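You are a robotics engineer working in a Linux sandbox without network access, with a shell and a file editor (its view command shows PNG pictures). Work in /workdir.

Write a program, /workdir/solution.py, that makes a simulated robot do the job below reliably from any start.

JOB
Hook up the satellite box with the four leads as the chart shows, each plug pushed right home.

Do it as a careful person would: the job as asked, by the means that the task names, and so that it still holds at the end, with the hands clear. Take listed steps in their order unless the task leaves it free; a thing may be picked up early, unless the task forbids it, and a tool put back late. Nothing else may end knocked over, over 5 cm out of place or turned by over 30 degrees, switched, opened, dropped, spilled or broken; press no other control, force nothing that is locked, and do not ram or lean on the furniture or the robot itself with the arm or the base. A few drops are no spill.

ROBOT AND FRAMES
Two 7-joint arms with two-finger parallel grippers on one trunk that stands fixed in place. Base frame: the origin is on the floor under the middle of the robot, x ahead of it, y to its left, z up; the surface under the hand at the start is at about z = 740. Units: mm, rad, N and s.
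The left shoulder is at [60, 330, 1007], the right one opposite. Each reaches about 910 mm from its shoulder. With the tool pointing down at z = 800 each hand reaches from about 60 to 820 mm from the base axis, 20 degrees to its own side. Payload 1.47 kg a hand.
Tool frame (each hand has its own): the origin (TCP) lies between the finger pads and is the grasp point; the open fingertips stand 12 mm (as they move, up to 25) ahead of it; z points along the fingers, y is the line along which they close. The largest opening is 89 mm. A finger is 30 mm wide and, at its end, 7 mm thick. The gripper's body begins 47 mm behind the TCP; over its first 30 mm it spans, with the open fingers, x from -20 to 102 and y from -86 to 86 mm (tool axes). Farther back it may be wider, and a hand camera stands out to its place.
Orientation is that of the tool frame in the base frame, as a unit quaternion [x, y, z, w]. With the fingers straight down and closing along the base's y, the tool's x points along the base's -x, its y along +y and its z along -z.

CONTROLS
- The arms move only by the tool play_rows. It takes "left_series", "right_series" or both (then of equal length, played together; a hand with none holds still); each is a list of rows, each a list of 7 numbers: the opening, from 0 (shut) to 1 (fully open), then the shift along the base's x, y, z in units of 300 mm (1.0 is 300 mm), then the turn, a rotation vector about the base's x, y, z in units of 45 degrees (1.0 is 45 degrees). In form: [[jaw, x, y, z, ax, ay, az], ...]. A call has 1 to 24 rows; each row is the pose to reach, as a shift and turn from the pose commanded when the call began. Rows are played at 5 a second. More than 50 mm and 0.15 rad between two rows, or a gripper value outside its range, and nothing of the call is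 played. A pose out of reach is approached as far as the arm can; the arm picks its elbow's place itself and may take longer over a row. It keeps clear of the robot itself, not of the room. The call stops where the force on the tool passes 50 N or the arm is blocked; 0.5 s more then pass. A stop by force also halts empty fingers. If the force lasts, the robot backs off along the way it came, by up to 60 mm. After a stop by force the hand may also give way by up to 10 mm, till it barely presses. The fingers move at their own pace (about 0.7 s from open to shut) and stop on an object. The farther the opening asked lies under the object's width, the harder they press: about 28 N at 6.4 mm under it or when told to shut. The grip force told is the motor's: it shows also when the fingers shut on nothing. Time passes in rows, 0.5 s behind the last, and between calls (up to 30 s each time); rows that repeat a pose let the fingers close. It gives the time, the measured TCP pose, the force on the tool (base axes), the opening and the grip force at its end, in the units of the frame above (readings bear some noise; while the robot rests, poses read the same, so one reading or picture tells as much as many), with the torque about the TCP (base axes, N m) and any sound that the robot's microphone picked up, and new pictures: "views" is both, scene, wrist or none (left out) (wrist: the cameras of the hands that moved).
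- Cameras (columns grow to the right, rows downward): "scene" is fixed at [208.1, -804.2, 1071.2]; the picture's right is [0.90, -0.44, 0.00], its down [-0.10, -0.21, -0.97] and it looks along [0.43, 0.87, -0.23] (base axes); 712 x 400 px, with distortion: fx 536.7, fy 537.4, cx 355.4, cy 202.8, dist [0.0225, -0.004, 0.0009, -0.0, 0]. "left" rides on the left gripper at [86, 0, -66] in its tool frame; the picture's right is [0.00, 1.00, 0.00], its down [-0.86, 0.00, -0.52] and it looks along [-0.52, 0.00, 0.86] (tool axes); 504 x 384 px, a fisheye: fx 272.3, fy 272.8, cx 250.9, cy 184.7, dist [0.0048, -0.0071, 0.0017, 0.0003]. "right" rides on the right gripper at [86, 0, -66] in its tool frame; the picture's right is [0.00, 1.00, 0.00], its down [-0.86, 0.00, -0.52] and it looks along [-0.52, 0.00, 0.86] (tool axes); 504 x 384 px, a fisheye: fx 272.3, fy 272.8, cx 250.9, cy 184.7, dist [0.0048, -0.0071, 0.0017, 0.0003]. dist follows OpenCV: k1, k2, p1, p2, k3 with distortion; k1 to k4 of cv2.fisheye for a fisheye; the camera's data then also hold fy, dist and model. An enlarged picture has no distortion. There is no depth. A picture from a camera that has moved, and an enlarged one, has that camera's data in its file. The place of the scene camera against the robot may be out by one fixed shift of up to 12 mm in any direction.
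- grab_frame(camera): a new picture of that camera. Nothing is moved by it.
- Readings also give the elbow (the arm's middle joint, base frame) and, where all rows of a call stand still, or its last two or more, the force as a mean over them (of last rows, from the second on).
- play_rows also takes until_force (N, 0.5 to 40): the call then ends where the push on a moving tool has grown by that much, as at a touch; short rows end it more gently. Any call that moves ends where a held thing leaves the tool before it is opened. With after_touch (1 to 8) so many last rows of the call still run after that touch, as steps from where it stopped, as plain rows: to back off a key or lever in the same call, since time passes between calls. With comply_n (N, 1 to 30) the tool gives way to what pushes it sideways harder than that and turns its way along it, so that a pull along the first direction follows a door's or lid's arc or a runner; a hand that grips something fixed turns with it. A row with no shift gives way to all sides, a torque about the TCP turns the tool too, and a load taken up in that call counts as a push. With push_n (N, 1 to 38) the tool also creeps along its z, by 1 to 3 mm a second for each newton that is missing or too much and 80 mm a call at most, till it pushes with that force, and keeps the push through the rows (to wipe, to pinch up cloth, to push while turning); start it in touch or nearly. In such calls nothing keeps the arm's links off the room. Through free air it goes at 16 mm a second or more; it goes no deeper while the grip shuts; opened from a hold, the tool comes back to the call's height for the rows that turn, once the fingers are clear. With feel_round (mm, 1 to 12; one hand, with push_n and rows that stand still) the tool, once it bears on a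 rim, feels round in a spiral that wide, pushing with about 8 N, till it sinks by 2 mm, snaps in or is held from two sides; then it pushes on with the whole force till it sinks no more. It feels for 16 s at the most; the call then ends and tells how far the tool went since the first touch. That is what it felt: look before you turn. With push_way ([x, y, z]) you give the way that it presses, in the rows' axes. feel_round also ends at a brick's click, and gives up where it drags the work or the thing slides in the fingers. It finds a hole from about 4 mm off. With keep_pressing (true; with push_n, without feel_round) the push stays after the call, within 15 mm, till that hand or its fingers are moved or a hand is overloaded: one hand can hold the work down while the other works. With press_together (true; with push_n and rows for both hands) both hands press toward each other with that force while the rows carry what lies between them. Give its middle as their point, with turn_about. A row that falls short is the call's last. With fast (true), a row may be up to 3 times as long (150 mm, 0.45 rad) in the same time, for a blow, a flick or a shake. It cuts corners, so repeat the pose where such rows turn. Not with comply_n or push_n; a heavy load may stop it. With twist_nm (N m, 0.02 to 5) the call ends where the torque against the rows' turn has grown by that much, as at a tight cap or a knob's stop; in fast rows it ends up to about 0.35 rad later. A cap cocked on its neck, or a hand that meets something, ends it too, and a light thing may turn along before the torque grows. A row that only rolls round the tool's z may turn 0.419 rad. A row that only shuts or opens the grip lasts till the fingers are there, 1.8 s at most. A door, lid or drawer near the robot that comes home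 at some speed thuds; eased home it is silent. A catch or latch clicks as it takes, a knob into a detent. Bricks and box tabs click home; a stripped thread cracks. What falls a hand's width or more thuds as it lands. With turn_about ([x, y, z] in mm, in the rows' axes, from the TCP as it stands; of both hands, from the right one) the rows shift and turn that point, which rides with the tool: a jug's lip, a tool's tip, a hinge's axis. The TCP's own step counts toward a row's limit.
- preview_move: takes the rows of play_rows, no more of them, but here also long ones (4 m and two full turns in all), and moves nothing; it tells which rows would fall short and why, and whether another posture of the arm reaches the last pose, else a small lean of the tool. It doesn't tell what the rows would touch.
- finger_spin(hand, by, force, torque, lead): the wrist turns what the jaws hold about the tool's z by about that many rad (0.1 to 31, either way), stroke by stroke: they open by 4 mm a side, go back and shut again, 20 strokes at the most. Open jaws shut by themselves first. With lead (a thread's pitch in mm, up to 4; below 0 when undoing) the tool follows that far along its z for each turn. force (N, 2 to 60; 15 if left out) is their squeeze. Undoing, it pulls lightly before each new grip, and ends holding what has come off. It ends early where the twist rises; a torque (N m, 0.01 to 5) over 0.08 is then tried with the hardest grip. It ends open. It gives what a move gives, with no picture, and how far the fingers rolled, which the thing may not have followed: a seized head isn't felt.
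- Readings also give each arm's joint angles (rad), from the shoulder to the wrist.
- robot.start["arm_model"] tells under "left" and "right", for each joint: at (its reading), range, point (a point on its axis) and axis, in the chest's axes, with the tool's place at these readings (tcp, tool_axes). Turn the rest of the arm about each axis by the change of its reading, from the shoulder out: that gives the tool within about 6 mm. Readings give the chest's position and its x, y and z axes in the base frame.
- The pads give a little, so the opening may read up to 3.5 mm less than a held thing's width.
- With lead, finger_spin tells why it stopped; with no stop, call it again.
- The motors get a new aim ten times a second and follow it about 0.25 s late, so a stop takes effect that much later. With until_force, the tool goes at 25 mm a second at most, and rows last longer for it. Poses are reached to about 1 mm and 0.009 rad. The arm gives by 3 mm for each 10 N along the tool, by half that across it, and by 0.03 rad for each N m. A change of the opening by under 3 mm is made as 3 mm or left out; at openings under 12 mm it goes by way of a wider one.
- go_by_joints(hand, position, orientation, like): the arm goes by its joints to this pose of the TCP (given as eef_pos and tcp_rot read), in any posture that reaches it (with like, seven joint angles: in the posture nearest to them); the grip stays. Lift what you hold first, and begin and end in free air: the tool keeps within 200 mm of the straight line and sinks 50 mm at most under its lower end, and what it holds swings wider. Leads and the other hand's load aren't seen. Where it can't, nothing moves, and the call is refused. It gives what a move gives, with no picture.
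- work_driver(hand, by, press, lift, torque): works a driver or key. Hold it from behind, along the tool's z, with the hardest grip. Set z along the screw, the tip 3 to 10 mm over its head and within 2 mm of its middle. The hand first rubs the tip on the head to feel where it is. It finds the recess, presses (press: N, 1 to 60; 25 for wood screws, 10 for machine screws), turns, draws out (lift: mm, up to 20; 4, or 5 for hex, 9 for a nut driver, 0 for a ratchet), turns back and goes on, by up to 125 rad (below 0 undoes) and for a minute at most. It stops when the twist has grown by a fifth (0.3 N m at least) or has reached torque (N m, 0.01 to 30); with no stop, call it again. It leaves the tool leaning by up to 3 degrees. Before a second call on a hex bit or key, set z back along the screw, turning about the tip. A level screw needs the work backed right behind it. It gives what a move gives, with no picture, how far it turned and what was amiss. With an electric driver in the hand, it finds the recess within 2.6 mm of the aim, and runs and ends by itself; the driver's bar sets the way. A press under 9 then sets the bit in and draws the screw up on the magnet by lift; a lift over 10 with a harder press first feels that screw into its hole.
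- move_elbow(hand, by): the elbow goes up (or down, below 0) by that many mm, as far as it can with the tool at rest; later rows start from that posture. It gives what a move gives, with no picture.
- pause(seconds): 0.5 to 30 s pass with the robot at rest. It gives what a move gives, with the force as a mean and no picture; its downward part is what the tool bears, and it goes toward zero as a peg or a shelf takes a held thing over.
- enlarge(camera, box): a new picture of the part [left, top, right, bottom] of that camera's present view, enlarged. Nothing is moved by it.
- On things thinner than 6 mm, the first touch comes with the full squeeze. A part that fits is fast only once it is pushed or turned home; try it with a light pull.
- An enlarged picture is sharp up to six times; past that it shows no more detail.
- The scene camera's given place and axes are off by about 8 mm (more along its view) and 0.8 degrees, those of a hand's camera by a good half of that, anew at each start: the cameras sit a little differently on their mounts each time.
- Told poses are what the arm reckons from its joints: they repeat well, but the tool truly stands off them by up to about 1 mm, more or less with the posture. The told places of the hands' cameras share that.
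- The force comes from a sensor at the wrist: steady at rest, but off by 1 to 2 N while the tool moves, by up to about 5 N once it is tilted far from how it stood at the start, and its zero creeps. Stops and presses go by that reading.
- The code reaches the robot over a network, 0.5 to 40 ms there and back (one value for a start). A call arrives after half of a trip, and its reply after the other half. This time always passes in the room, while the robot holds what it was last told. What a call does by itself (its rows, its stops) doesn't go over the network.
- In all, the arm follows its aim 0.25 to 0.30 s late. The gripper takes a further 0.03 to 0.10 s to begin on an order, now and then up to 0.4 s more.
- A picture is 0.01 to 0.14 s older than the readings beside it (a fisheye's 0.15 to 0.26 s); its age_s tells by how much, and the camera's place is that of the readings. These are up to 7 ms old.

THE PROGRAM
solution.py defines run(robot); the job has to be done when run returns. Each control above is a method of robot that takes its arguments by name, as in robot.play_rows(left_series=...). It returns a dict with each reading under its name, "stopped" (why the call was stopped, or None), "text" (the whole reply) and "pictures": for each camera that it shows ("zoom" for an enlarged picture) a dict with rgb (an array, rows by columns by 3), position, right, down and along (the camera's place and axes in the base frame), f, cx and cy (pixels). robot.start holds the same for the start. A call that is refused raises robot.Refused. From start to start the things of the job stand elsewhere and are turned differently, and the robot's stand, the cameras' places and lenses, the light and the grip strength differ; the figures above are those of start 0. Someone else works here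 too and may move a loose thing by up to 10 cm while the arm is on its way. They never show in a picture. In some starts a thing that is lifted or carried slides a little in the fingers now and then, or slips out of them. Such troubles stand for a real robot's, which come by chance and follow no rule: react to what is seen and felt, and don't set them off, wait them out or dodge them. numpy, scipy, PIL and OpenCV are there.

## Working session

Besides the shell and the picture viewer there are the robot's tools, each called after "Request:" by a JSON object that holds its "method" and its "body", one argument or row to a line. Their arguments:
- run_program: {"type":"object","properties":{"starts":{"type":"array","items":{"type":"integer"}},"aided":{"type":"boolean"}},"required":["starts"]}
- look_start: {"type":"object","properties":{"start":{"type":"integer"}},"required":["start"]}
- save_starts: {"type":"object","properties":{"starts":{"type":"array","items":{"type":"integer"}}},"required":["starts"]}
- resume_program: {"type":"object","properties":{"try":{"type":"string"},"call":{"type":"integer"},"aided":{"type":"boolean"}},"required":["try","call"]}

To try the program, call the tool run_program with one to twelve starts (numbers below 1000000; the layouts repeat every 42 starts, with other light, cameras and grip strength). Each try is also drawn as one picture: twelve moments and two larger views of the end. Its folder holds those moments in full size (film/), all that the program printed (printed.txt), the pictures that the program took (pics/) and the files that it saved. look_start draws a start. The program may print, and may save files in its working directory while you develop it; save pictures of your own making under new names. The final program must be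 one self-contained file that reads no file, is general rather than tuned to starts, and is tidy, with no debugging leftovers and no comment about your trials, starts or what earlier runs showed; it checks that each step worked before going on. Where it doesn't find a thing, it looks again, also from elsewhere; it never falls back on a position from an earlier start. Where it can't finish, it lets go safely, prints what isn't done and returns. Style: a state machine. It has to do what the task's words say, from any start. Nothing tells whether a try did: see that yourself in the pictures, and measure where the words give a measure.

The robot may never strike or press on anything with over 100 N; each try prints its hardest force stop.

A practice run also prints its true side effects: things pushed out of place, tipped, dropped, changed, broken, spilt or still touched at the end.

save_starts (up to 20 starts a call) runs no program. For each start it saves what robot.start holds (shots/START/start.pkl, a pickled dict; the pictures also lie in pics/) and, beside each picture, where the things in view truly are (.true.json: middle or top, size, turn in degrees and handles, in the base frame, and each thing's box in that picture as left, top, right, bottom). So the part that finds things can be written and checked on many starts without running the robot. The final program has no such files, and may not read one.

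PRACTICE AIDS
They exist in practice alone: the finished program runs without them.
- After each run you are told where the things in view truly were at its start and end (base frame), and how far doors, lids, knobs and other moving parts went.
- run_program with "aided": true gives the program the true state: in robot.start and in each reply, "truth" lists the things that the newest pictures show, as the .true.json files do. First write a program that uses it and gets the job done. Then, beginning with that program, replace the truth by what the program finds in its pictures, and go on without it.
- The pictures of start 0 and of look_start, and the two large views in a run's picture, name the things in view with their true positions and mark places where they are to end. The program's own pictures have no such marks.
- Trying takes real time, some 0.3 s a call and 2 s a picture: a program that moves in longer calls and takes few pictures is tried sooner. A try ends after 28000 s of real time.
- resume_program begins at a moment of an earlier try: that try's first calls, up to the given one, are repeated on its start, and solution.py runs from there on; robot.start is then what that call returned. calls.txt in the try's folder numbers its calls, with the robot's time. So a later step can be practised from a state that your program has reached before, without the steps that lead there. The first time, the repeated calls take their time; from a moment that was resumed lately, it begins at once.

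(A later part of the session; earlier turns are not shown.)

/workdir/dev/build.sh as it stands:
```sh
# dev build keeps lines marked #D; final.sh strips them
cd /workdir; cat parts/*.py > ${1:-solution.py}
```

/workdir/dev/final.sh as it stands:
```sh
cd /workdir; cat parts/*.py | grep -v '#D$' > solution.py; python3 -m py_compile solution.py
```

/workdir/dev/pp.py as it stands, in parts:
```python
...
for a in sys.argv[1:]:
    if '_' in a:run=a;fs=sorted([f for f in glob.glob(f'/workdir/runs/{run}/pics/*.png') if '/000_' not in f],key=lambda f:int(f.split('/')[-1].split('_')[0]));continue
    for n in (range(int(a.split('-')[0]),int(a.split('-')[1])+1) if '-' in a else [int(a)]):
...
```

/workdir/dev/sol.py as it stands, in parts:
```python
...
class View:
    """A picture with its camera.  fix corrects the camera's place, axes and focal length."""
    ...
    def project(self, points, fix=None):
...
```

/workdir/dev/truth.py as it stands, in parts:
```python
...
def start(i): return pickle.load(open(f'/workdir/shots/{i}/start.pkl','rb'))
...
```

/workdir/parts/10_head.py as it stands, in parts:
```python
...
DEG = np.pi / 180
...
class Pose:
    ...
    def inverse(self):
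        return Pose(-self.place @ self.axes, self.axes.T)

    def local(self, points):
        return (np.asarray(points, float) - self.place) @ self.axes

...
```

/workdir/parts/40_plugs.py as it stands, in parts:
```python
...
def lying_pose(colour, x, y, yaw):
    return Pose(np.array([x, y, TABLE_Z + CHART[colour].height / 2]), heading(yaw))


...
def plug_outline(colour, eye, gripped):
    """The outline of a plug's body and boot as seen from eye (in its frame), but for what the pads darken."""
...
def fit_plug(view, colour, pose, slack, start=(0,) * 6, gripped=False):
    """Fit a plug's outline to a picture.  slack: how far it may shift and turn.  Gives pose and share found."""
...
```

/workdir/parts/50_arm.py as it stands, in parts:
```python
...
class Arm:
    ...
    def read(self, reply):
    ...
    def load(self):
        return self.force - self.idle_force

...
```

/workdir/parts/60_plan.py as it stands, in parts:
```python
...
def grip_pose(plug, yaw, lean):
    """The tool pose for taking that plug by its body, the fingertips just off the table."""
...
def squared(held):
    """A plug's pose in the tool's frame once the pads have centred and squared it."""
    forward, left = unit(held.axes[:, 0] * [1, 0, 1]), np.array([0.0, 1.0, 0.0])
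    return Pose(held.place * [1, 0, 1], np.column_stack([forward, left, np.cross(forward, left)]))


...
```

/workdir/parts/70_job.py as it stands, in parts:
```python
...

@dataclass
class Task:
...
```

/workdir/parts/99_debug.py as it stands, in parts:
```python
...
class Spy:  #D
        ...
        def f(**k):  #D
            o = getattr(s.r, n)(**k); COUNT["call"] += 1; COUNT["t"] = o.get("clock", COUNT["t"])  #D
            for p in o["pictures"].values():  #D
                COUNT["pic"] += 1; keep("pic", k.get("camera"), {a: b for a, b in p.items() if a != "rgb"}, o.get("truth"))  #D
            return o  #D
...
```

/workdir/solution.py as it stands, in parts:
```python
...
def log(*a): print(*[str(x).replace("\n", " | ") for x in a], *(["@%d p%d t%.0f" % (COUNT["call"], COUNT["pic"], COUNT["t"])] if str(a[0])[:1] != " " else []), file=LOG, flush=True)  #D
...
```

View /workdir/v/a.png

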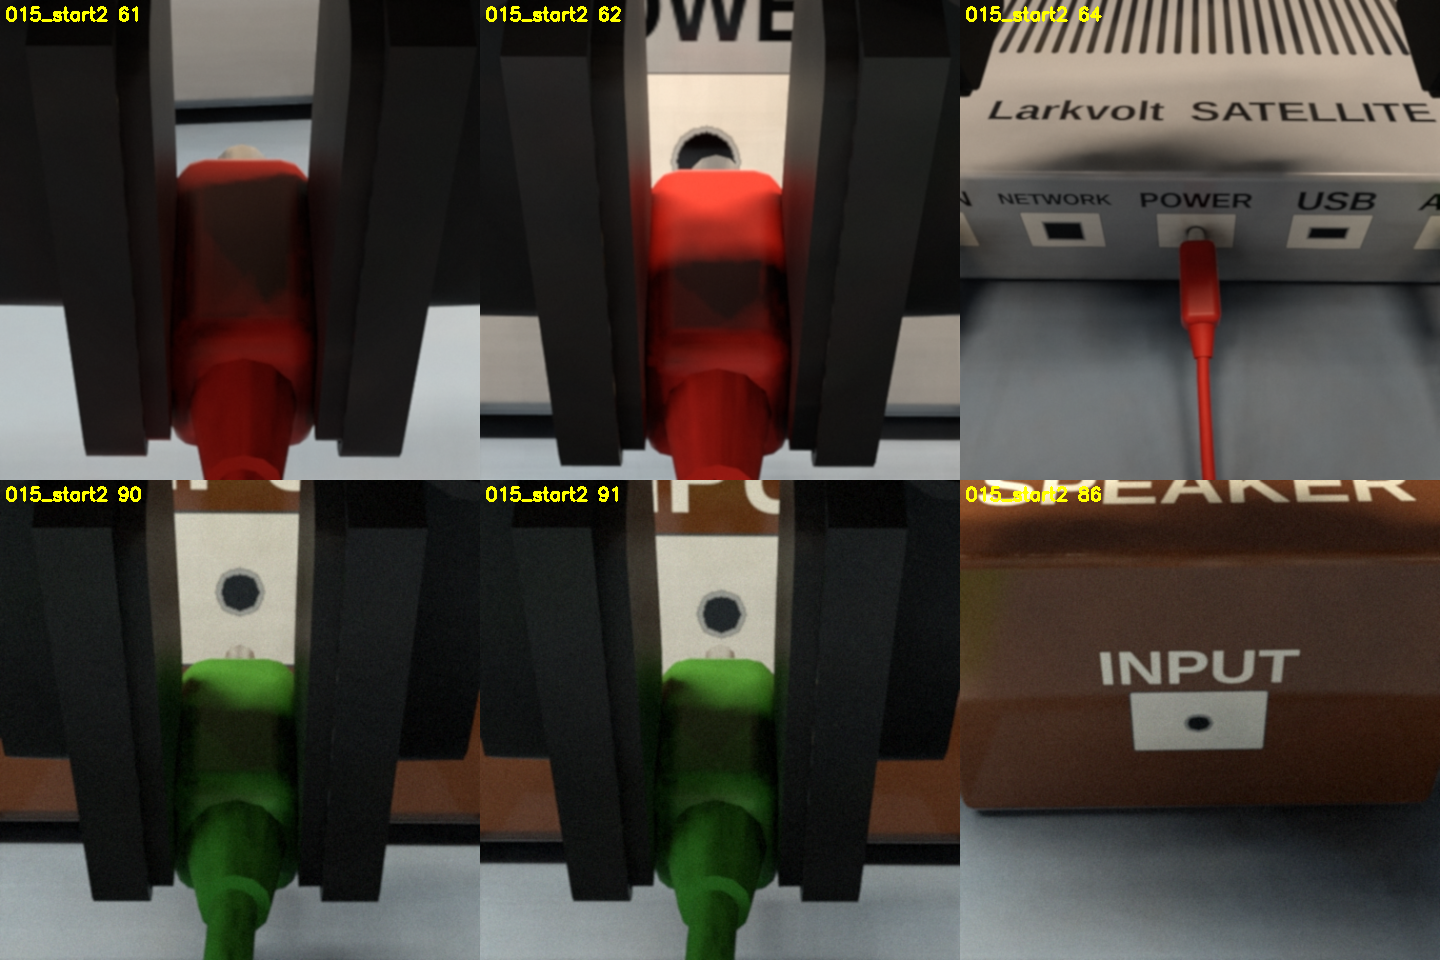

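```bash
cd /workdir; cat dev/prof.py; python3 dev/prof.py '015_*'; grep -l feel_round -r dev parts runs/*/solution.py 2>/dev/null; ls runs/015_start2; grep -h "PUSHED green" runs/01[123]*/printed.txt runs/01[123]*/log.txt 2>/dev/null| cut -c1-150
```

```text
import re,sys,glob,numpy as np,cv2,os
def nums(s): return [float(x) for x in re.findall(r'-?\d+\.\d+',s)]
def pushes(run):
    f=run+'/log.txt' if os.path.exists(run+'/log.txt') else run+'/printed.txt';cur=[]
    for l in open(f):
        if l.startswith('PUSH'):cur=[]
        elif l.startswith('       ['):cur.append(nums(l)[:9])
        elif 'PUSHED' in l: yield l.split()[1],l.split("'")[1],'True' in l,np.array(cur)
if __name__=='__main__':
    runs=[r for a in sys.argv[1:] for r in sorted(glob.glob('/workdir/runs/'+a))];C=['red','white','yellow','green'];W,H=440,330 if len(runs)<5 else 160
    im=np.full((H*len(runs),W*4,3),255,np.uint8)
    for i,r in enumerate(runs):
        for j in range(4):
            pt=lambda x,f:(int(j*W+(x+3)*18),int(i*H+H-8-f*H/35))
            for f in range(0,35,5):cv2.line(im,pt(-2,f),pt(20,f),(200,200,200) if f%10 else (150,150,150))
            for x in range(0,21,5):cv2.line(im,pt(x,0),pt(x,30),(200,200,200))
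            cv2.putText(im,r.split('start')[1]+C[j],pt(-2,30),0,.5,(0,0,0))
            for c,d,ok,P in pushes(r):
                if c==C[j]:cv2.polylines(im,[np.array([pt(p[0],-p[3]) for p in P])],False,((0,150,0) if d=='box' else (255,0,0)) if ok else (0,0,255),1,cv2.LINE_AA)
    cv2.imwrite('/workdir/v/a.png',im)
runs/006_start0/solution.py
calls.txt
film
film.png
kept.pkl
log.txt
pics
printed.txt
solution.py
   PUSHED green ('speaker', 'INPUT') True [13.1  0.5  0.1] [-8.9 -0.3  1.5]
   PUSHED green ('box', 'AUDIO') True [13.1 -0.1 -0.2] [-16.8  -1.7   1.2]
   PUSHED green ('box', 'AUDIO') True [13.5  0.8  0.1] [-13.0  -0.6   0.3]
   PUSHED green ('speaker', 'INPUT') True [15.7  0.5 -0.4] [-14.0  -0.0   1.0]
   PUSHED green ('speaker', 'INPUT') True [13.3 -0.4  0.1] [-15.6   0.0   2.6]
   PUSHED green ('box', 'AUDIO') True [14.5 -0.2 -0.5] [-14.0  -0.5   1.3]
   PUSHED green ('speaker', 'INPUT') True [20.9  0.0 -0.4] [-10.1   0.0  -1.4]
   PUSHED green ('speaker', 'INPUT') True [18.6  0.1 -1.4] [-11.1  -0.1   2.9]
   PUSHED green ('speaker', 'INPUT') False [19.0 -0.3 -0.2] [-9.0  0.5 -1.6]
   PUSHED green ('speaker', 'INPUT') True [13.2 -0.1  0.3] [-9.0 -0.3  1.2]
   PUSHED green ('box', 'AUDIO') True [16.4 -0.1 -0.9] [-27.3  -6.5   7.9]
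   PUSHED green ('speaker', 'INPUT') True [13.7  0.0 -0.5] [-15.6   1.0   4.8]
   PUSHED green ('box', 'AUDIO') True [14.2  0.3 -0.4] [-13.8  -3.1   2.4]
```

View /workdir/v/a.png

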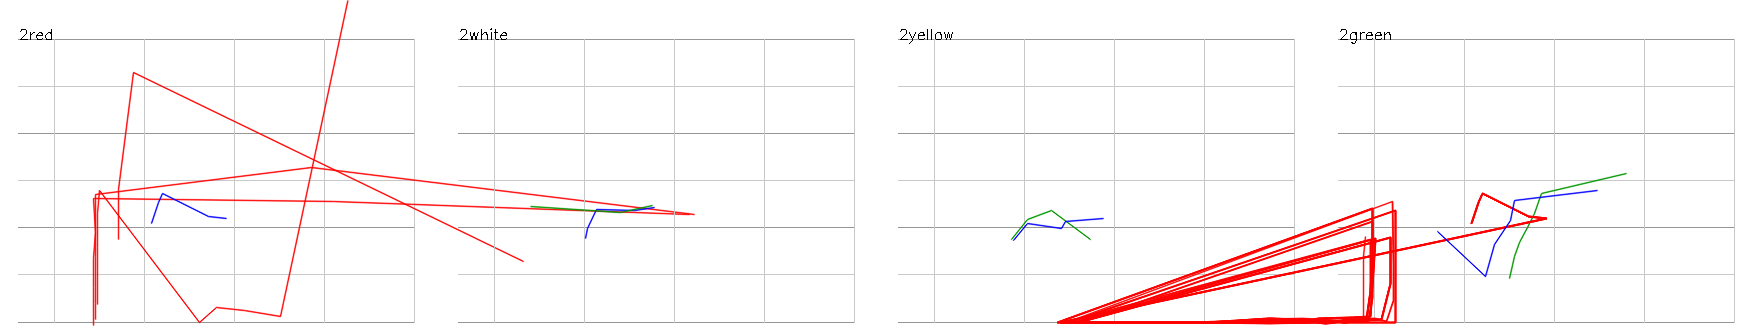

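```bash
cd /workdir; cat > dev/prof.py <<'E'
"""python3 dev/prof.py 015 [colour] : depth:force(y,z) profiles"""
import re,sys,glob,numpy as np
def nums(s): return [float(x) for x in re.findall(r'-?\d+\.\d+',s)]
def pushes(run):
    cur=[]
    for l in open(run+'/log.txt'):
        if l.startswith('       ['):cur.append(nums(l)[:6])
        elif 'PUSHED' in l: yield l.split()[1],l.split("'")[1],'True' in l,np.array(cur);cur=[]
if __name__=='__main__':
    for r in sorted(glob.glob('/workdir/runs/'+sys.argv[1]+('' if 'start' in sys.argv[1] else '_*'))):
        for c,d,ok,P in pushes(r):
            if all(a in (c,d,'ok' if ok else 'bad') for a in sys.argv[2:]):
                print(r.split('start')[1],c,d,ok,' '.join(f'{p[0]:.1f}:{-p[3]:.0f}({p[4]:.0f},{p[5]:.0f})'.replace('-0,','0,').replace('-0)','0)') for k,p in enumerate(P) if (-p[3]>1 or k+1<len(P) and -P[k+1,3]>1) and (k==0 or (p!=P[k-1]).any())))
E
python3 dev/prof.py 015;python3 dev/prof.py 013 | cut -c1-250; grep -n -B3 -A12 feel_round runs/006_start0/solution.py | head -60; cat runs/006_start0/printed.txt | cut -c1-400 | tail -20
```

```text
2 white outlet True 0.9:1(0,0) 1.8:2(0,0) 2.9:3(0,0) 3.2:6(0,1) 3.2:8(-1,2) 5.1:9(-2,2) 5.2:10(-2,2) 5.7:12(-1,1) 7.8:12(-2,1) 8.9:12(-1,1)
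2 white box True 0.6:1(0,0) 1.6:2(0,0) 1.8:6(0,3) 1.8:7(0,2) 2.0:12(-1,6) 7.0:12(0,3) 8.8:12(-1,3)
2 yellow box True 0.8:1(0,1) 1.3:2(0,1) 2.1:3(0,1) 3.0:4(-1,2) 3.2:6(-1,2) 4.2:8(-2,2) 4.3:9(-2,2) 5.2:11(-2,2) 6.5:12(-2,3) 8.7:9(0,1)
2 yellow television True 1.6:1(1,0) 2.5:3(0,1) 2.9:4(0,1) 3.5:6(-1,2) 3.9:8(0,2) 4.4:9(-1,1) 5.2:10(-2,2) 7.1:10(0,2) 7.3:11(-1,2) 9.4:11(-1,2)
2 green box True 1.9:0(0,0) 2.9:2(0,0) 3.6:4(-1,0) 3.9:5(-1,1) 4.4:6(-2,1) 4.7:8(-2,2) 7.5:5(0,0) 7.8:7(-1,0) 8.1:8(-2,1) 8.5:10(-2,2) 8.9:12(-2,2) 9.3:14(-3,2) 14.0:16(-3,2)
2 red box False 0.9:-0(0,0) 1.8:1(0,-1) 2.3:5(0,-1) 2.5:7(1,-1) 3.6:6(1,-2) 3.6:9(1,-1) 3.6:14(0,1) 4.4:26(0,6) 26.1:6(2,-6)
2 red box False 2.2:-0(2,0) 2.2:4(2,2) 2.2:7(2,3) 2.3:10(1,5) 2.2:13(1,5) 15.5:13(3,2) 35.3:11(3,1)
2 red box False 2.3:0(2,0) 2.3:2(3,1) 2.3:7(2,3) 2.3:10(2,4) 2.3:14(2,5) 14.3:16(2,3) 35.6:11(2,0)
2 red outlet True 1.5:1(1,0) 2.8:3(0,1) 3.2:4(-1,0) 4.7:6(-1,2) 4.8:7(0,1) 5.4:10(-1,3) 5.8:13(-1,4) 6.0:14(-2,4) 8.6:11(-1,2) 9.6:11(0,2)
2 green speaker False 0.4:0(0,0) 0.9:4(0,3) 0.9:9(0,5)
2 green speaker False -0.4:0(0,0) -0.2:3(0,2) -0.1:7(0,6) -0.1:12(-1,8)
2 green speaker False -0.2:1(0,0) 0.1:9(-1,9)
2 green speaker False 1.2:0(0,0) 1.2:3(0,3) 1.2:8(-1,4) 1.2:12(-2,7)
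2 green speaker False -0.3:0(0,0) -0.1:3(0,2) -0.1:4(0,1) -0.1:11(-1,6)
2 green speaker False -0.4:0(0,0) -0.2:3(0,2) -0.2:9(0,5)
2 green speaker False 0.7:0(0,0) 1.1:2(0,2) 1.1:6(-1,3) 1.0:13(-2,9)
2 green speaker False -0.6:-0(0,0) -0.6:7(0,6) -0.5:9(0,6)
2 green speaker True -0.1:0(0,0) 1.1:1(0,0) 1.6:3(0,2) 2.3:6(-1,4) 3.1:8(0,5) 3.5:10(-1,6) 6.2:5(0,-1) 6.7:8(0,2) 7.6:11(-1,4) 7.8:13(-1,6) 12.4:14(0,2)
2 red box False 2.4:2(1,2) 2.4:6(1,3) 2.4:8(1,4) 2.4:12(1,4) 2.5:14(0,5) 8.1:0(-1,2) 9.0:2(-1,1) 10.6:1(0,1) 12.6:1(-1,1) 16.5:36(0,16)
17 yellow television True -0.6:-0(0,0) 0.5:2(0,1) 0.7:3(-1,1) 1.5:5(0,2) 1.9:7(-1,2) 2.4:9(-1,3) 2.4:9(-2,2) 2.7:13(-2,4) 5.7:17(-2,6) 17.4:13(1,4) 29.8:13(2,3)
17 green speaker True 2.9:1(0,0) 3.5:2(0,0) 5.1:3(0,0) 6.5:3(0,0) 7.7:4(0,0) 8.1:5(0,1) 8.7:7(-1,2) 9.0:8(0,2) 10.0:9(-1,3) 9.9:10(0,2) 11.8:9(-1,1) 13.2:9(0,1)
17 yellow box True 0.4:0(0,0) 1.3:2(-1,0) 1.8:4(-1,1) 1.8:4(-1,0) 2.3:7(-1,2) 2.6:9(-2,2) 3.2:12(-2,2) 5.7:19(-3,5) 13.2:22(-6,6)
17 green box True 1.5:0(0,0) 2.5:2(-1,1) 2.7:3(-2,1) 3.6:5(-2,2) 4.1:7(-2,2) 4.3:8(-2,3) 4.4:9(-2,3) 7.5:5(-1,1) 7.8:8(-1,2) 8.2:9(-2,2) 8.4:11(-2,3) 10.0:21(-5,6) 16.4:27(-6,8)
38 yellow television True -0.4:0(0,0) 0.3:1(0,0) 0.7:3(0,0) 1.7:5(0,1) 2.3:6(-1,1) 2.7:9(-1,3) 3.4:10(0,3) 3.6:11(-1,3) 9.8:13(0,4)
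38 green speaker True 3.0:1(0,0) 3.8:2(0,0) 4.2:4(0,1) 4.5:6(0,2) 5.2:8(0,3) 6.6:6(0,1) 8.0:6(0,2) 8.4:8(1,2) 8.8:10(0,2) 9.2:12(0,2) 13.7:16(1,5)
38 yellow box True 0.4:0(0,0) 1.2:2(0,0) 1.6:4(-1,1) 1.6:5(-1,1) 2.5:7(-2,2) 2.4:9(-1,2) 2.8:12(-2,2) 4.5:20(-5,6) 14.9:17(-4,5)
38 green box True 2.9:0(0,0) 3.6:2(-1,-1) 4.3:4(-1,0) 4.9:6(-1,1) 5.2:7(-1,1) 7.6:4(-1,0) 7.9:6(-1,1) 8.6:8(-2,2) 8.7:9(-2,1) 9.0:10(-2,1) 9.4:12(-3,2) 14.2:14(-3,2)
54-    r=b.pic(h,'pre');print(tr(r,'yellow plug'),tr(r,'tele'))
55-    zoom(b,h,S+[-28,0,0],70,'pre')
56-    r=b.move(h,S+off+[10,0,0],ori(0,0),step=1,until_force=5,views='both');print(tr(r,'yellow plug'),tr(r,'tele'))
57:    r=b.move(h,hold=5,push_n=30,feel_round=3,push_way=[1,0,0],views='both');print(r['text']);print(tr(r,'yellow plug'),tr(r,'tele'))
58-    zoom(b,h,S+[-18,0,0],70,'in')
59-    r=b.move(h,hold=15,push_n=36,push_way=[1,0,0],views='both');print(r['text']);print(tr(r,'yellow plug'),tr(r,'tele'))
60-    b.move(h,jaw=36,hold=3)
61-    r=b.move(h,b.pose(h)[0]+[0,0,60],views='both');print(tr(r,'yellow plug'),tr(r,'tele'))
62-    zoom(b,h,S,70,'after')
63-    b.save()
left_grip_force: 0.0
left_joint angles: [1.939, -1.623, -1.012, 2.208, -1.258, 2.046, -2.073]
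left_elbow: [206.8, 588.0, 1019.9]
right_eef_pos: [732.9, -164.1, 797.7]
right_tcp_rot: [0.044, 0.997, 0.0, -0.059]
right_force: [-10.5, 0.0, -1.0]
right_ft_torque: [0.11, 0.14, -0.03]
right_grip_width: 21.3
right_grip_force: 28.0
right_joint angles: [0.054, 1.429, 1.134, 0.389, -1.063, 1.649, -2.646]
right_elbow: [350.1, -266.8, 1025.9]
right hand out of reach, approached as far as the arm can: row 1 (row 1: the arm is stretched; short by 0.0 mm and 0.0 rad)
right joints allow a turn about the tool's z of: [5.76, -0.349]
chest position: [-0.1, 0.1, 1007.0]
chest axes: [[1.0, 0.0, 0.0002], [0.0, 1.0, 0.0], [-0.0002, 0.0, 1.0]]
[([607.0, 34.0, 746.0], -44.0, 90), ([734.0, -164.0, 777.0], -95.0, 86)] [([828.0, -204.0, 835.0], -96.0, 0)]
right -> [ 732.9 -164.1  797.7] got [733.0, -164.1, 797.7] F [-0.2, -0.4, -0.1] w 35.9 None
right -> [ 733.  -164.1  857.7] got [734.5, -166.5, 828.7] F [-0.2, -0.4, -0.3] w 35.9 None
[([607.0, 34.0, 746.0], -44.0, 90), ([734.0, -164.0, 777.0], -95.0, 86)] [([828.0, -204.0, 835.0], -96.0, 0)]
after [238.8 126.6] 70 882.6 300.6 466.0 (504, 504, 3) 3.24 times; it has an f, cx and cy of it
```

```bash
cd /workdir; python3 - <<'E'
import sys;sys.path.insert(0,'dev')
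from prof import *
np.set_printoptions(precision=1,suppress=True,linewidth=200)
for r in sorted(glob.glob('runs/01[135]_*')):
    import os
    if not os.path.exists(r+'/log.txt'):continue
    for c,d,ok,P in pushes(r):
        if ok:
            Q=P[(P[:,0]>4)&(P[:,0]<15)]
            print(r[5:],c,d,Q[:,1:3].mean(0),Q[:,1:3].std(0),Q[:,3:].mean(0),P[-1,0])
            if c=='green' and d=='speaker' and '015' in r:print(P)
E
grep -n "hole" runs/015_start2/log.txt; python3 - <<'E'
import pickle,numpy as np
np.set_printoptions(precision=2,suppress=True,linewidth=200)
for k in pickle.load(open('/workdir/runs/015_start2/kept.pkl','rb')):
    if k[1]=='align':print(k[0],k[2],k[3],k[5][0],k[6][0],k[7][0] if k[7] else None)
E
```

```text
013_start17 yellow television [1. 0.] [0. 0.] [-17.4  -1.9   5.6] 29.8
013_start17 green speaker [-0.2  0.2] [0.1 0.1] [-6.5 -0.4  1.3] 13.2
013_start17 yellow box [-0.4 -0.8] [0.4 0.4] [-20.6  -4.5   5.7] 13.2
013_start17 green box [0.2 0.1] [0.1 0.1] [-9.7 -2.1  2.6] 16.4
013_start38 yellow television [1.  0.4] [0. 0.] [-13.2  -0.5   4. ] 9.8
013_start38 green speaker [ 0.1 -0.4] [0.1 0.2] [-8.3  0.4  2. ] 13.7
013_start38 yellow box [-0.1 -0.4] [0.1 0.2] [-18.5  -4.8   5.5] 14.9
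013_start38 green box [ 0.2 -0.2] [0.1 0.1] [-8.1 -1.6  1.1] 14.2
015_start2 white outlet [-0.1  0.1] [0.1 0.1] [-10.6  -1.5   1.6] 8.9
015_start2 white box [-0.2  0.2] [0. 0.] [-12.   -0.3   2.7] 8.8
015_start2 yellow box [ 0.2 -0.3] [0.1 0. ] [-9.5 -1.7  2.1] 8.7
015_start2 yellow television [0.  0.1] [0.1 0.1] [-9.9 -0.9  1.9] 9.4
015_start2 green box [-0.1 -0. ] [0.1 0.1] [-9.  -1.8  1.3] 14.0
015_start2 red outlet [ 0.  -0.4] [0.1 0.1] [-10.4  -1.    2.5] 9.6
015_start2 green speaker [ 0.1 -0.5] [0.  0.1] [-10.1  -0.4   2.4] 12.4
[[-16.9  -0.6   1.6   0.    0.    0. ]
 [-12.7   0.2   1.    0.    0.    0. ]
 [ -9.3   0.4   0.5   0.    0.    0. ]
 [ -6.6  -0.4   0.5  -0.2   0.2  -0.1]
 [ -3.6  -0.    0.3  -0.1   0.1  -0.3]
 [ -2.5  -0.3   0.3  -0.4  -0.1  -0.3]
 [ -1.5  -0.1   0.3  -0.2   0.3  -0.5]
 [ -0.1   0.4  -0.4  -0.1   0.   -0.1]
 [  1.1   0.    0.2  -1.1  -0.    0.1]
 [  1.6  -0.2   0.   -2.9   0.1   1.7]
 [  2.3   0.3  -0.1  -5.8  -1.    4.4]
 [  3.1   0.1  -0.   -7.6   0.1   4.6]
 [  3.5   0.2  -0.5  -9.6  -1.3   5.5]
 [  3.5   0.2  -0.5  -9.6  -1.3   5.5]
 [  6.2   0.1  -0.4  -4.8   0.1  -0.7]
 [  6.7   0.1  -0.5  -8.2  -0.2   1.5]
 [  7.6   0.1  -0.4 -10.8  -0.6   3.6]
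 [  7.8   0.   -0.4 -12.9  -1.3   5.6]
 [ 12.4   0.1  -0.6 -13.9  -0.1   2.2]]
29:   hole 0.6 1.0 [ 0.0  0.1 -0.1] -0.4
69:   hole 0.6 1.0 [0.0 0.1 0.3] 0.2
71:   hole 0.6 1.0 [ 0.0  0.0 -0.0] -2.7
111:   hole 0.6 1.0 [0.0 0.1 0.1] -3.6
153:   hole 0.6 1.0 [0.0 0.1 0.2] -3.8
196:   hole 0.6 1.0 [0.0 0.3 0.1] -3.8
244:   hole 0.6 1.0 [-0.0  0.5  0.0] -0.2
337:   hole 0.6 1.0 [ 0.0 -0.1 -0.1] -2.9
378:   hole 0.6 1.0 [ 0.0 -0.3  0.6] -4.6
394:   hole 0.6 1.0 [ 0.0  0.3 -0.2] -2.6
410:   hole 0.6 1.0 [ 0.0 -0.4 -0.0] -1.3
412:   hole 0.6 1.0 [ 0.0  0.0 -0.1] -4.7
439:   hole 0.6 1.0 [0.0 0.2 0.5] -4.2
456:   hole 0.6 1.0 [ 0.0 -0.2 -0.5] -1.4
458:   hole 0.6 1.0 [0.0 0.1 0.3] -3.5
474:   hole 0.6 1.0 [ 0.0 -0.4 -0.2] -2.6
502:   hole 0.6 1.0 [ 0.0 -0.2  0.4] -3.0
519:   hole 0.6 1.0 [-0.0 -0.7 -0.6] -1.9
521:   hole 0.6 1.0 [ 0.0 -0.3  0.1] -4.2
536:   hole 0.6 1.0 [0.0 0.3 0.2] -2.3
21 white ('outlet', 'DISH') [-3.24 -0.53 25.88] [535.06 412.54 775.85] [535.06 412.67 775.76]
29 white ('box', 'DISH IN') [-3.72 -0.54 26.44] [533.13 275.87 775.24] [533.13 275.95 775.54]
30 white ('box', 'DISH IN') [-3.67 -0.71 26.66] [533.13 275.95 775.54] [533.13 275.97 775.51]
38 yellow ('box', 'VIDEO') [-3.58  0.37 27.02] [525.09  34.61 776.68] [525.09  34.68 776.81]
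46 yellow ('television', 'VIDEO') [-3.62  0.42 25.61] [509.43 -71.1  776.33] [509.44 -70.97 776.56]
54 green ('box', 'AUDIO') [-3.42  0.28 26.25] [526.96  84.51 776.41] [526.97  84.8  776.46]
62 red ('box', 'POWER') [-4.81  0.1  21.7 ] [530.29 179.49 775.84] [530.3  179.96 775.85]
83 red ('outlet', 'POWER') [-2.42 -0.72 26.68] [534.96 466.58 775.99] [534.96 466.52 775.91]
90 green ('speaker', 'INPUT') [-3.56  0.27 26.14] [ 503.63 -281.18  775.58] [ 503.62 -281.48  776.16]
91 green ('speaker', 'INPUT') [-3.67  0.51 25.94] [ 504.55 -281.5   776.16] [ 504.56 -281.17  775.93]
92 green ('speaker', 'INPUT') [-3.67  0.25 26.01] [ 504.45 -281.17  775.93] [ 504.44 -281.62  775.9 ]
93 green ('speaker', 'INPUT') [-3.57  0.37 26.34] [ 504.44 -281.62  775.9 ] [ 504.44 -281.62  775.8 ]
99 green ('speaker', 'INPUT') [-3.24  0.38 26.58] [ 503.5  -281.83  775.55] [ 503.51 -281.67  776.05]
100 green ('speaker', 'INPUT') [-3.14  0.22 26.88] [ 504.71 -281.7   776.05] [ 504.7  -281.92  775.55]
101 green ('speaker', 'INPUT') [-3.31  0.5  26.53] [ 504.7  -281.92  775.55] [ 504.71 -281.78  775.9 ]
102 green ('speaker', 'INPUT') [-3.28  0.65 26.67] [ 504.6  -281.78  775.9 ] [ 504.59 -282.19  775.66]
108 green ('speaker', 'INPUT') [-3.94  0.34 26.05] [ 503.08 -282.32  775.65] [ 503.08 -282.47  776.09]
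109 green ('speaker', 'INPUT') [-3.82  0.44 26.43] [ 504.1  -282.49  776.09] [ 504.09 -283.23  775.53]
110 green ('speaker', 'INPUT') [-3.88  0.29 26.33] [ 504.09 -283.23  775.53] [ 504.08 -283.54  775.61]
111 green ('speaker', 'INPUT') [-3.83  0.58 26.52] [ 503.53 -283.53  775.61] [ 503.54 -283.25  775.83]
```

```bash
cd /workdir; cat > dev/x1.py <<'E'
import numpy as np
np.set_printoptions(precision=1,suppress=True)
H='right'
def run(robot):
    def show(r,t=''):print(t,np.array(r[H+'_eef_pos'])-p0,np.array(r.get(H+'_mean force',r[H+'_force'])),r[H+'_ft_torque'],r.get('heard'),r.get('stopped'));return r
    def n(d,k=3,**o):return show(robot.play_rows(**{H+'_series':[[0,*[x/300 for x in d],0,0,0]]*k},**o),d)
    p0=np.array(robot.start[H+'_eef_pos']);show(robot.start)
    MODE
E
sed 's/    MODE/    for i in range(8):n([0,0,.6])\n    for i in range(3):n([1,0,.3])/' dev/x1.py > solution.py
```

```text
(no output)
```

Request:
{"method": "resume_program", "body": {
  "try": "015_start2",
  "call": 487
}}

```text
start 2: the program ran to its end; ended at 623 s after 11 calls; force stops 0; side effects: sat green lead b is still touched; picture: runs/016_start2/film.png
truly, at the start (base frame, mm): red lead middle [276.0, 364.0, 742.0]; red plug middle [412.0, 495.0, 746.0], turned -96.0 degrees; red plug middle [380.0, 206.0, 746.0], turned -96.0 degrees; white lead middle [323.0, 371.0, 743.0]; white plug middle [421.0, 431.0, 747.0], turned -102.0 degrees; white plug middle [387.0, 275.0, 747.0], turned -102.0 degrees; yellow lead middle [323.0, -76.0, 743.0]; yellow plug middle [389.0, 19.0, 746.0], turned -79.0 degrees; yellow plug middle [420.0, -138.0, 746.0], turned -79.0 degrees; green lead middle [314.0, -39.0, 742.0]; green plug middle [439.0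, 137.0, 746.0], turned -90.0 degrees; green plug middle [442.0, -213.0, 746.0], turned -90.0 degrees; portable television middle [588.0, -109.0, 835.0], turned -95.0 degrees; satellite box middle [604.0, 152.0, 772.0], turned -92.0 degrees; speaker middle [573.0, -283.0, 780.0], turned -92.0 degrees; hook-up chart middle [825.0, 220.0, 909.0], turned -90.0 degrees
truly, at the end (base frame, mm): red lead middle [437.0, 323.0, 749.0]; red plug middle [519.0, 467.0, 776.0], turned -90.0 degrees; red plug middle [594.0, 181.0, 771.0], turned -99.0 degrees; white lead middle [491.0, 336.0, 762.0]; white plug middle [518.0, 413.0, 776.0], turned -90.0 degrees; white plug middle [620.0, 274.0, 776.0], turned -102.0 degrees; yellow lead middle [449.0, 8.0, 762.0]; yellow plug middle [564.0, 40.0, 775.0], turned -106.0 degrees; yellow plug middle [494.0, -70.0, 776.0], turned -95.0 degrees; green lead middle [414.0, -76.0, 752.0]; green plug middle [579.0, 87.0, 776.0], turned -103.0 degrees; green plug middle [480.0, -280.0, 778.0], turned -92.0 degrees; speaker middle [573.0, -283.0, 781.0], turned -92.0 degrees; portable television middle [588.0, -109.0, 835.0], turned -95.0 degrees
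 [0. 0. 0.] [-9.3 -0.6  6.1] [0.0, -0.06, -0.03] None None
[0, 0, 0.6] [0. 0. 0.] [-9.4 -0.7  6. ] [-0.01, -0.05, -0.03] None None
[0, 0, 0.6] [1.4 0.2 0.7] [-3.  -0.2 -0.6] [0.08, 0.13, 0.03] None None
[0, 0, 0.6] [1.5 0.2 0.7] [-3.1 -0.1 -1. ] [0.08, 0.12, 0.03] None None
[0, 0, 0.6] [1.6 0.2 0.9] [-2.   0.3 -5.6] [0.05, 0.27, 0.03] None None
[0, 0, 0.6] [1.6 0.2 1. ] [-3.   0.5 -5.4] [0.05, 0.29, 0.03] None None
[0, 0, 0.6] [2.1 0.2 2.5] [-1.4  0.7 -6.2] [0.09, 0.31, 0.06] None None
[0, 0, 0.6] [2.1 0.2 2.5] [-1.4  0.8 -6.2] [0.09, 0.33, 0.05] None None
[0, 0, 0.6] [ 2.3 -0.4  3.9] [-0.4  1.  -6.7] [0.14, 0.28, 0.09] None None
[1, 0, 0.3] [ 2.4 -0.3  4.2] [-2.  -1.5 -6.5] [0.05, 0.3, -0.03] None None
[1, 0, 0.3] [ 2.4 -0.2  4. ] [-5.2 -1.7 -5.6] [0.02, 0.31, -0.04] None None
[1, 0, 0.3] [2.8 0.4 3.2] [-7.  -0.8 -5.2] [0.03, 0.32, -0.01] None None
```

```bash
cd /workdir; sh dev/build.sh; cat > dev/rl.py <<'E'
"""load pictures of a dev run as Views"""
import sys,glob,pickle,cv2,numpy as np
sys.path.insert(0,'/workdir')
import importlib.util
exec(''.join(open(f).read() for f in sorted(glob.glob('/workdir/parts/*.py'))).replace('@dataclass','@dataclass'),globals())
class Run:
    def __init__(s,name):
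        s.dir='/workdir/runs/'+name;s.kept=pickle.load(open(s.dir+'/kept.pkl','rb'))
        s.files=sorted([f for f in glob.glob(s.dir+'/pics/*.png') if '/000_' not in f],key=lambda f:int(f.split('/')[-1].split('_')[0]))
        s.fix={k[2]:k[3] for k in s.kept if k[1]=='fix'};s.pics={k[0]:k for k in s.kept if k[1]=='pic'}
    def view(s,n):
        k=s.pics[n];return View(dict(k[3],rgb=cv2.imread(s.files[n-1])[...,::-1]),s.fix.get(k[2],np.zeros(7)))
    def of(s,tag):return [k for k in s.kept if k[1]==tag]
def overlay(view,colour,poses,gripped=True,z=1.5):
    im=cv2.resize(np.clip(view.rgb[...,::-1]*1.5,0,255).astype(np.uint8),None,fx=z,fy=z)
    for p,c in zip(poses,[(0,255,255),(255,0,255),(255,255,0)]):
        for q in view.project(p(plug_outline(colour,p.local(view.eye),gripped)[0])):cv2.circle(im,(int((q[0]+.5)*z),int((q[1]+.5)*z)),1,c,-1)
    return im[::-1,::-1]
E
cd dev; python3 - <<'E'
from rl import *
R=Run('015_start2');k=[k for k in R.of('align') if k[0]==62][0];v=R.view(62);tool=Pose(*k[4])
pl=lying_pose('red',0,0,0);held=squared(grip_pose(pl,0,10*DEG).inverse()@pl);print(held.place)
p,s=fit_plug(v,'red',tool@held,[0.3,1,1,.005,.08,.005],gripped=True);print(s,(tool@held).local(p.place),p.pitch/DEG,(tool@held).pitch/DEG)
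cv2.imwrite('../v/a.png',np.hstack([overlay(v,'red',[tool@held,p]),overlay(v,'red',[tool@Pose(*k[5])])]))
E
```

```text
[-4.6  0.0 23.5]
0.5454545454545454 [-0.1 -0.6 -1.2] 14.049838869024336 13.788725676726568
```

View /workdir/v/a.png

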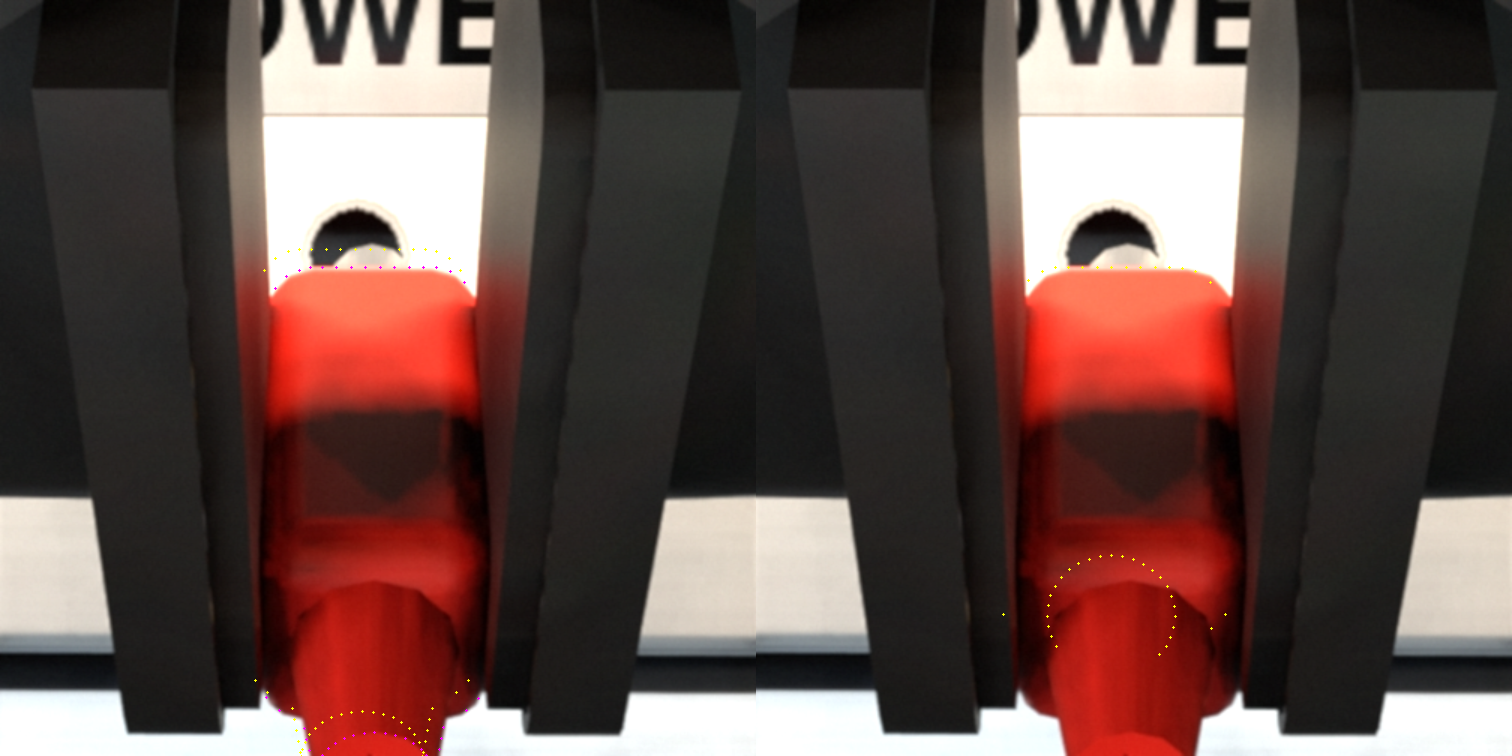

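```bash
cd /workdir; grep -n "^CHECK\|SEAT" runs/015_start2/log.txt | head -24 | cut -c1-90 | paste - -; cd dev; python3 - <<'E'
from rl import *
R=Run('015_start2');out=[]
for n in (22,39,47,55,84,112):
    v=R.view(n);im=v.rgb[::-1,::-1,::-1].astype(np.uint8);h=130 if n==112 else 80
    out.append(cv2.resize(im[262-h:262+h,252-h:252+h],(480,480),interpolation=cv2.INTER_CUBIC))
cv2.imwrite('../v/a.png',np.vstack([np.hstack(out[:3]),np.hstack(out[3:])]))
E
```

```text
53:CHECK ('white', ('outlet', 'DISH')) @77 p21 t98	54:   SEAT ('outlet', 'DISH') 0.9 0.9 [-0.9 -0.1  0.0]
93:CHECK ('white', ('box', 'DISH IN')) @126 p30 t155	96:   SEAT ('box', 'DISH IN') 0.6 0.86 [-0.6  0.1  0.0]
135:CHECK ('yellow', ('box', 'VIDEO')) @177 p38 t214	138:   SEAT ('box', 'VIDEO') 1.1 0.91 [-1.1  0.3 -0.0]
178:CHECK ('yellow', ('television', 'VIDEO')) @230 p46 t274	181:   SEAT ('television', 'VIDEO') 0.1 0.91 [-0.1  0.2  0.0]
225:CHECK ('green', ('box', 'AUDIO')) @286 p54 t337	228:   SEAT ('box', 'AUDIO') 0.0 0.91 [-0.0  0.1 -0.0]
269:CHECK ('red', ('box', 'POWER')) @337 p62 t397	274:   SEAT ('box', 'POWER') 7.3 0.88 [-7.3 -1.1 -0.1]
289:CHECK ('red', ('box', 'POWER')) @360 p64 t424	298:   SEAT ('box', 'POWER') 7.2 0.87 [-7.2 -1.6 -0.1]
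313:CHECK ('red', ('box', 'POWER')) @391 p70 t480	322:   SEAT ('box', 'POWER') 7.4 0.86 [-7.4 -1.4 -0.1]
362:CHECK ('red', ('outlet', 'POWER')) @453 p83 t571	363:   SEAT ('outlet', 'POWER') -0.0 0.9 [ 0.0  0.2 -0.0]
561:CHECK ('green', ('speaker', 'INPUT')) @655 p111 t813	564:   SEAT ('speaker', 'INPUT') 1.7 0.92 [-1.7  0.4 -0.0]
567:   SEAT ('outlet', 'POWER') -0.3 0.91 [ 0.3 -0.2 -0.0]	570:   SEAT ('box', 'POWER') 7.2 0.88 [-7.2 -1.4 -0.1]
571:CHECK ('red', ('box', 'POWER')) @666 p114 t824	574:   SEAT ('box', 'POWER') 7.1 0.84 [-7.1 -1.3 -0.1]
```

View /workdir/v/a.png

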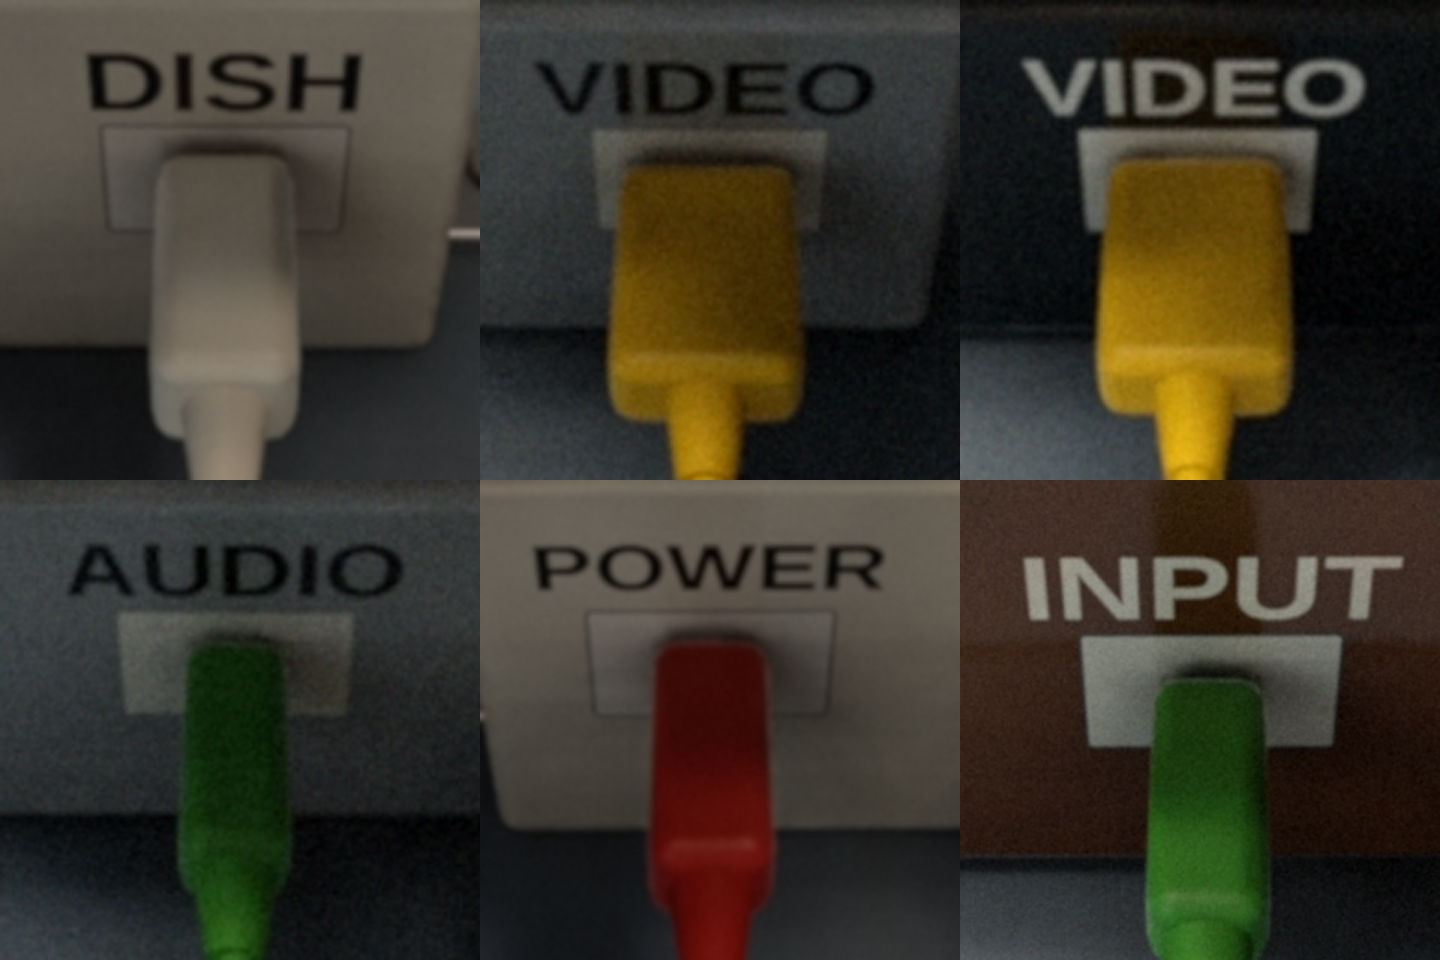

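```bash
cd /workdir; grep "^RELEASE" runs/015_start2/log.txt; sed 's/    MODE/    for i in range(4):n([1,0,.3])\n    for i in range(14):n([-.8,0,-.2])/' dev/x1.py > solution.py
```

```text
RELEASE ('white', ('outlet', 'DISH')) @72 p21 t92
RELEASE ('white', ('box', 'DISH IN')) @120 p30 t148
RELEASE ('yellow', ('box', 'VIDEO')) @170 p38 t205
RELEASE ('yellow', ('television', 'VIDEO')) @222 p46 t264
RELEASE ('green', ('box', 'AUDIO')) @278 p54 t327
RELEASE ('red', ('box', 'POWER')) @330 p62 t388
RELEASE ('red', ('box', 'POWER')) @354 p64 t415
RELEASE ('red', ('box', 'POWER')) @385 p70 t472
RELEASE ('red', ('outlet', 'POWER')) @447 p83 t564
RELEASE ('green', ('speaker', 'INPUT')) @647 p111 t803
RELEASE ('red', ('box', 'POWER')) @682 p115 t843
```

Request:
{"method": "resume_program", "body": {
  "try": "015_start2",
  "call": 170
}}

```text
start 2: the program ran to its end; ended at 226 s after 18 calls; force stops 0; side effects: sat yellow lead a is still touched; picture: runs/017_start2/film.png
truly, at the start (base frame, mm): red lead middle [276.0, 364.0, 742.0]; red plug middle [412.0, 495.0, 746.0], turned -96.0 degrees; red plug middle [380.0, 206.0, 746.0], turned -96.0 degrees; white lead middle [323.0, 371.0, 743.0]; white plug middle [421.0, 431.0, 747.0], turned -102.0 degrees; white plug middle [387.0, 275.0, 747.0], turned -102.0 degrees; yellow lead middle [323.0, -76.0, 743.0]; yellow plug middle [389.0, 19.0, 746.0], turned -79.0 degrees; yellow plug middle [420.0, -138.0, 746.0], turned -79.0 degrees; green lead middle [314.0, -39.0, 742.0]; green plug middle [439.0, 137.0, 746.0], turned -90.0 degrees; green plug middle [442.0, -213.0, 746.0], turned -90.0 degrees; portable television middle [588.0, -109.0, 835.0], turned -95.0 degrees; satellite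 box middle [604.0, 152.0, 772.0], turned -92.0 degrees; speaker middle [573.0, -283.0, 780.0], turned -92.0 degrees; hook-up chart middle [825.0, 220.0, 909.0], turned -90.0 degrees
truly, at the end (base frame, mm): red lead middle [276.0, 364.0, 742.0]; red plug middle [412.0, 495.0, 746.0], turned -96.0 degrees; red plug middle [380.0, 206.0, 746.0], turned -96.0 degrees; white lead middle [433.0, 346.0, 762.0]; white plug middle [518.0, 413.0, 776.0], turned -90.0 degrees; white plug middle [517.0, 277.0, 776.0], turned -91.0 degrees; yellow lead middle [391.0, -28.0, 753.0]; yellow plug middle [510.0, 35.0, 776.0], turned -91.0 degrees; yellow plug middle [423.0, -133.0, 746.0], turned -108.0 degrees; green lead middle [314.0, -39.0, 742.0]; green plug middle [439.0, 137.0, 746.0], turned -90.0 degrees; green plug middle [442.0, -213.0, 746.0], turned -90.0 degrees; satellite box middle [604.0, 152.0, 772.0], turned -92.0 degrees; portable television middle [588.0, -109.0, 835.0], turned -95.0 degrees; speaker middle [573.0, -283.0, 780.0], turned -92.0 degrees; hook-up chart middle [825.0, 220.0, 909.0], turned -90.0 degrees
 [0. 0. 0.] [-9.1  0.4  1.2] [-0.04, 0.2, -0.01] snap None
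[1, 0, 0.3] [ 0.1 -0.1  0.1] [-8.8  0.8  0.1] [-0.03, 0.23, 0.0] None None
[1, 0, 0.3] [ 0.1 -0.1  0.1] [-10.4   0.5   0.6] [-0.04, 0.25, -0.02] None None
[1, 0, 0.3] [1.2 0.2 0.1] [-11.3  -0.8   1.1] [-0.04, 0.22, -0.06] None None
[1, 0, 0.3] [1.2 0.2 0.2] [-12.2  -0.6   0.1] [-0.04, 0.23, -0.12] None None
[-0.8, 0, -0.2] [1.2 0.2 0.2] [-12.2  -0.6   0.1] [-0.04, 0.22, -0.13] None None
[-0.8, 0, -0.2] [1.2 0.1 0.1] [-10.7   0.3   0.3] [-0.02, 0.2, -0.1] None None
[-0.8, 0, -0.2] [1.1 0.1 0. ] [-9.1  0.7 -0.2] [0.01, 0.18, -0.05] None None
[-0.8, 0, -0.2] [1.1 0.1 0. ] [-8.7  0.7 -0.5] [0.0, 0.17, -0.03] None None
[-0.8, 0, -0.2] [1.1 0.1 0. ] [-7.4  1.  -0.9] [0.01, 0.14, -0.03] None None
[-0.8, 0, -0.2] [1.1 0.1 0. ] [-5.8  1.4 -1.5] [0.02, 0.13, 0.0] None None
[-0.8, 0, -0.2] [ 1.   0.1 -0.1] [-4.9  1.1 -0.4] [0.02, 0.11, 0.03] None None
[-0.8, 0, -0.2] [ 1.   0.1 -0.2] [-3.3  1.5 -1. ] [0.02, 0.08, 0.04] None None
[-0.8, 0, -0.2] [ 1.   0.1 -0.2] [-3.2  1.6 -1.1] [0.03, 0.09, 0.05] None None
[-0.8, 0, -0.2] [ 1.  -0.1 -0.2] [-0.5  3.6 -2.5] [0.06, 0.07, 0.1] None None
[-0.8, 0, -0.2] [ 1.  -0.1 -0.2] [ 1.2  4.2 -3.2] [0.09, 0.05, 0.11] None None
[-0.8, 0, -0.2] [ 0.9 -0.1 -0.2] [ 2.9  4.6 -3.9] [0.1, 0.05, 0.14] None None
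[-0.8, 0, -0.2] [ 0.9 -0.1 -0.3] [ 2.1  3.9 -2.1] [0.08, 0.02, 0.11] None None
[-0.8, 0, -0.2] [ 0.8 -0.1 -0.3] [ 3.8  4.3 -2.7] [0.09, -0.01, 0.13] None None
```

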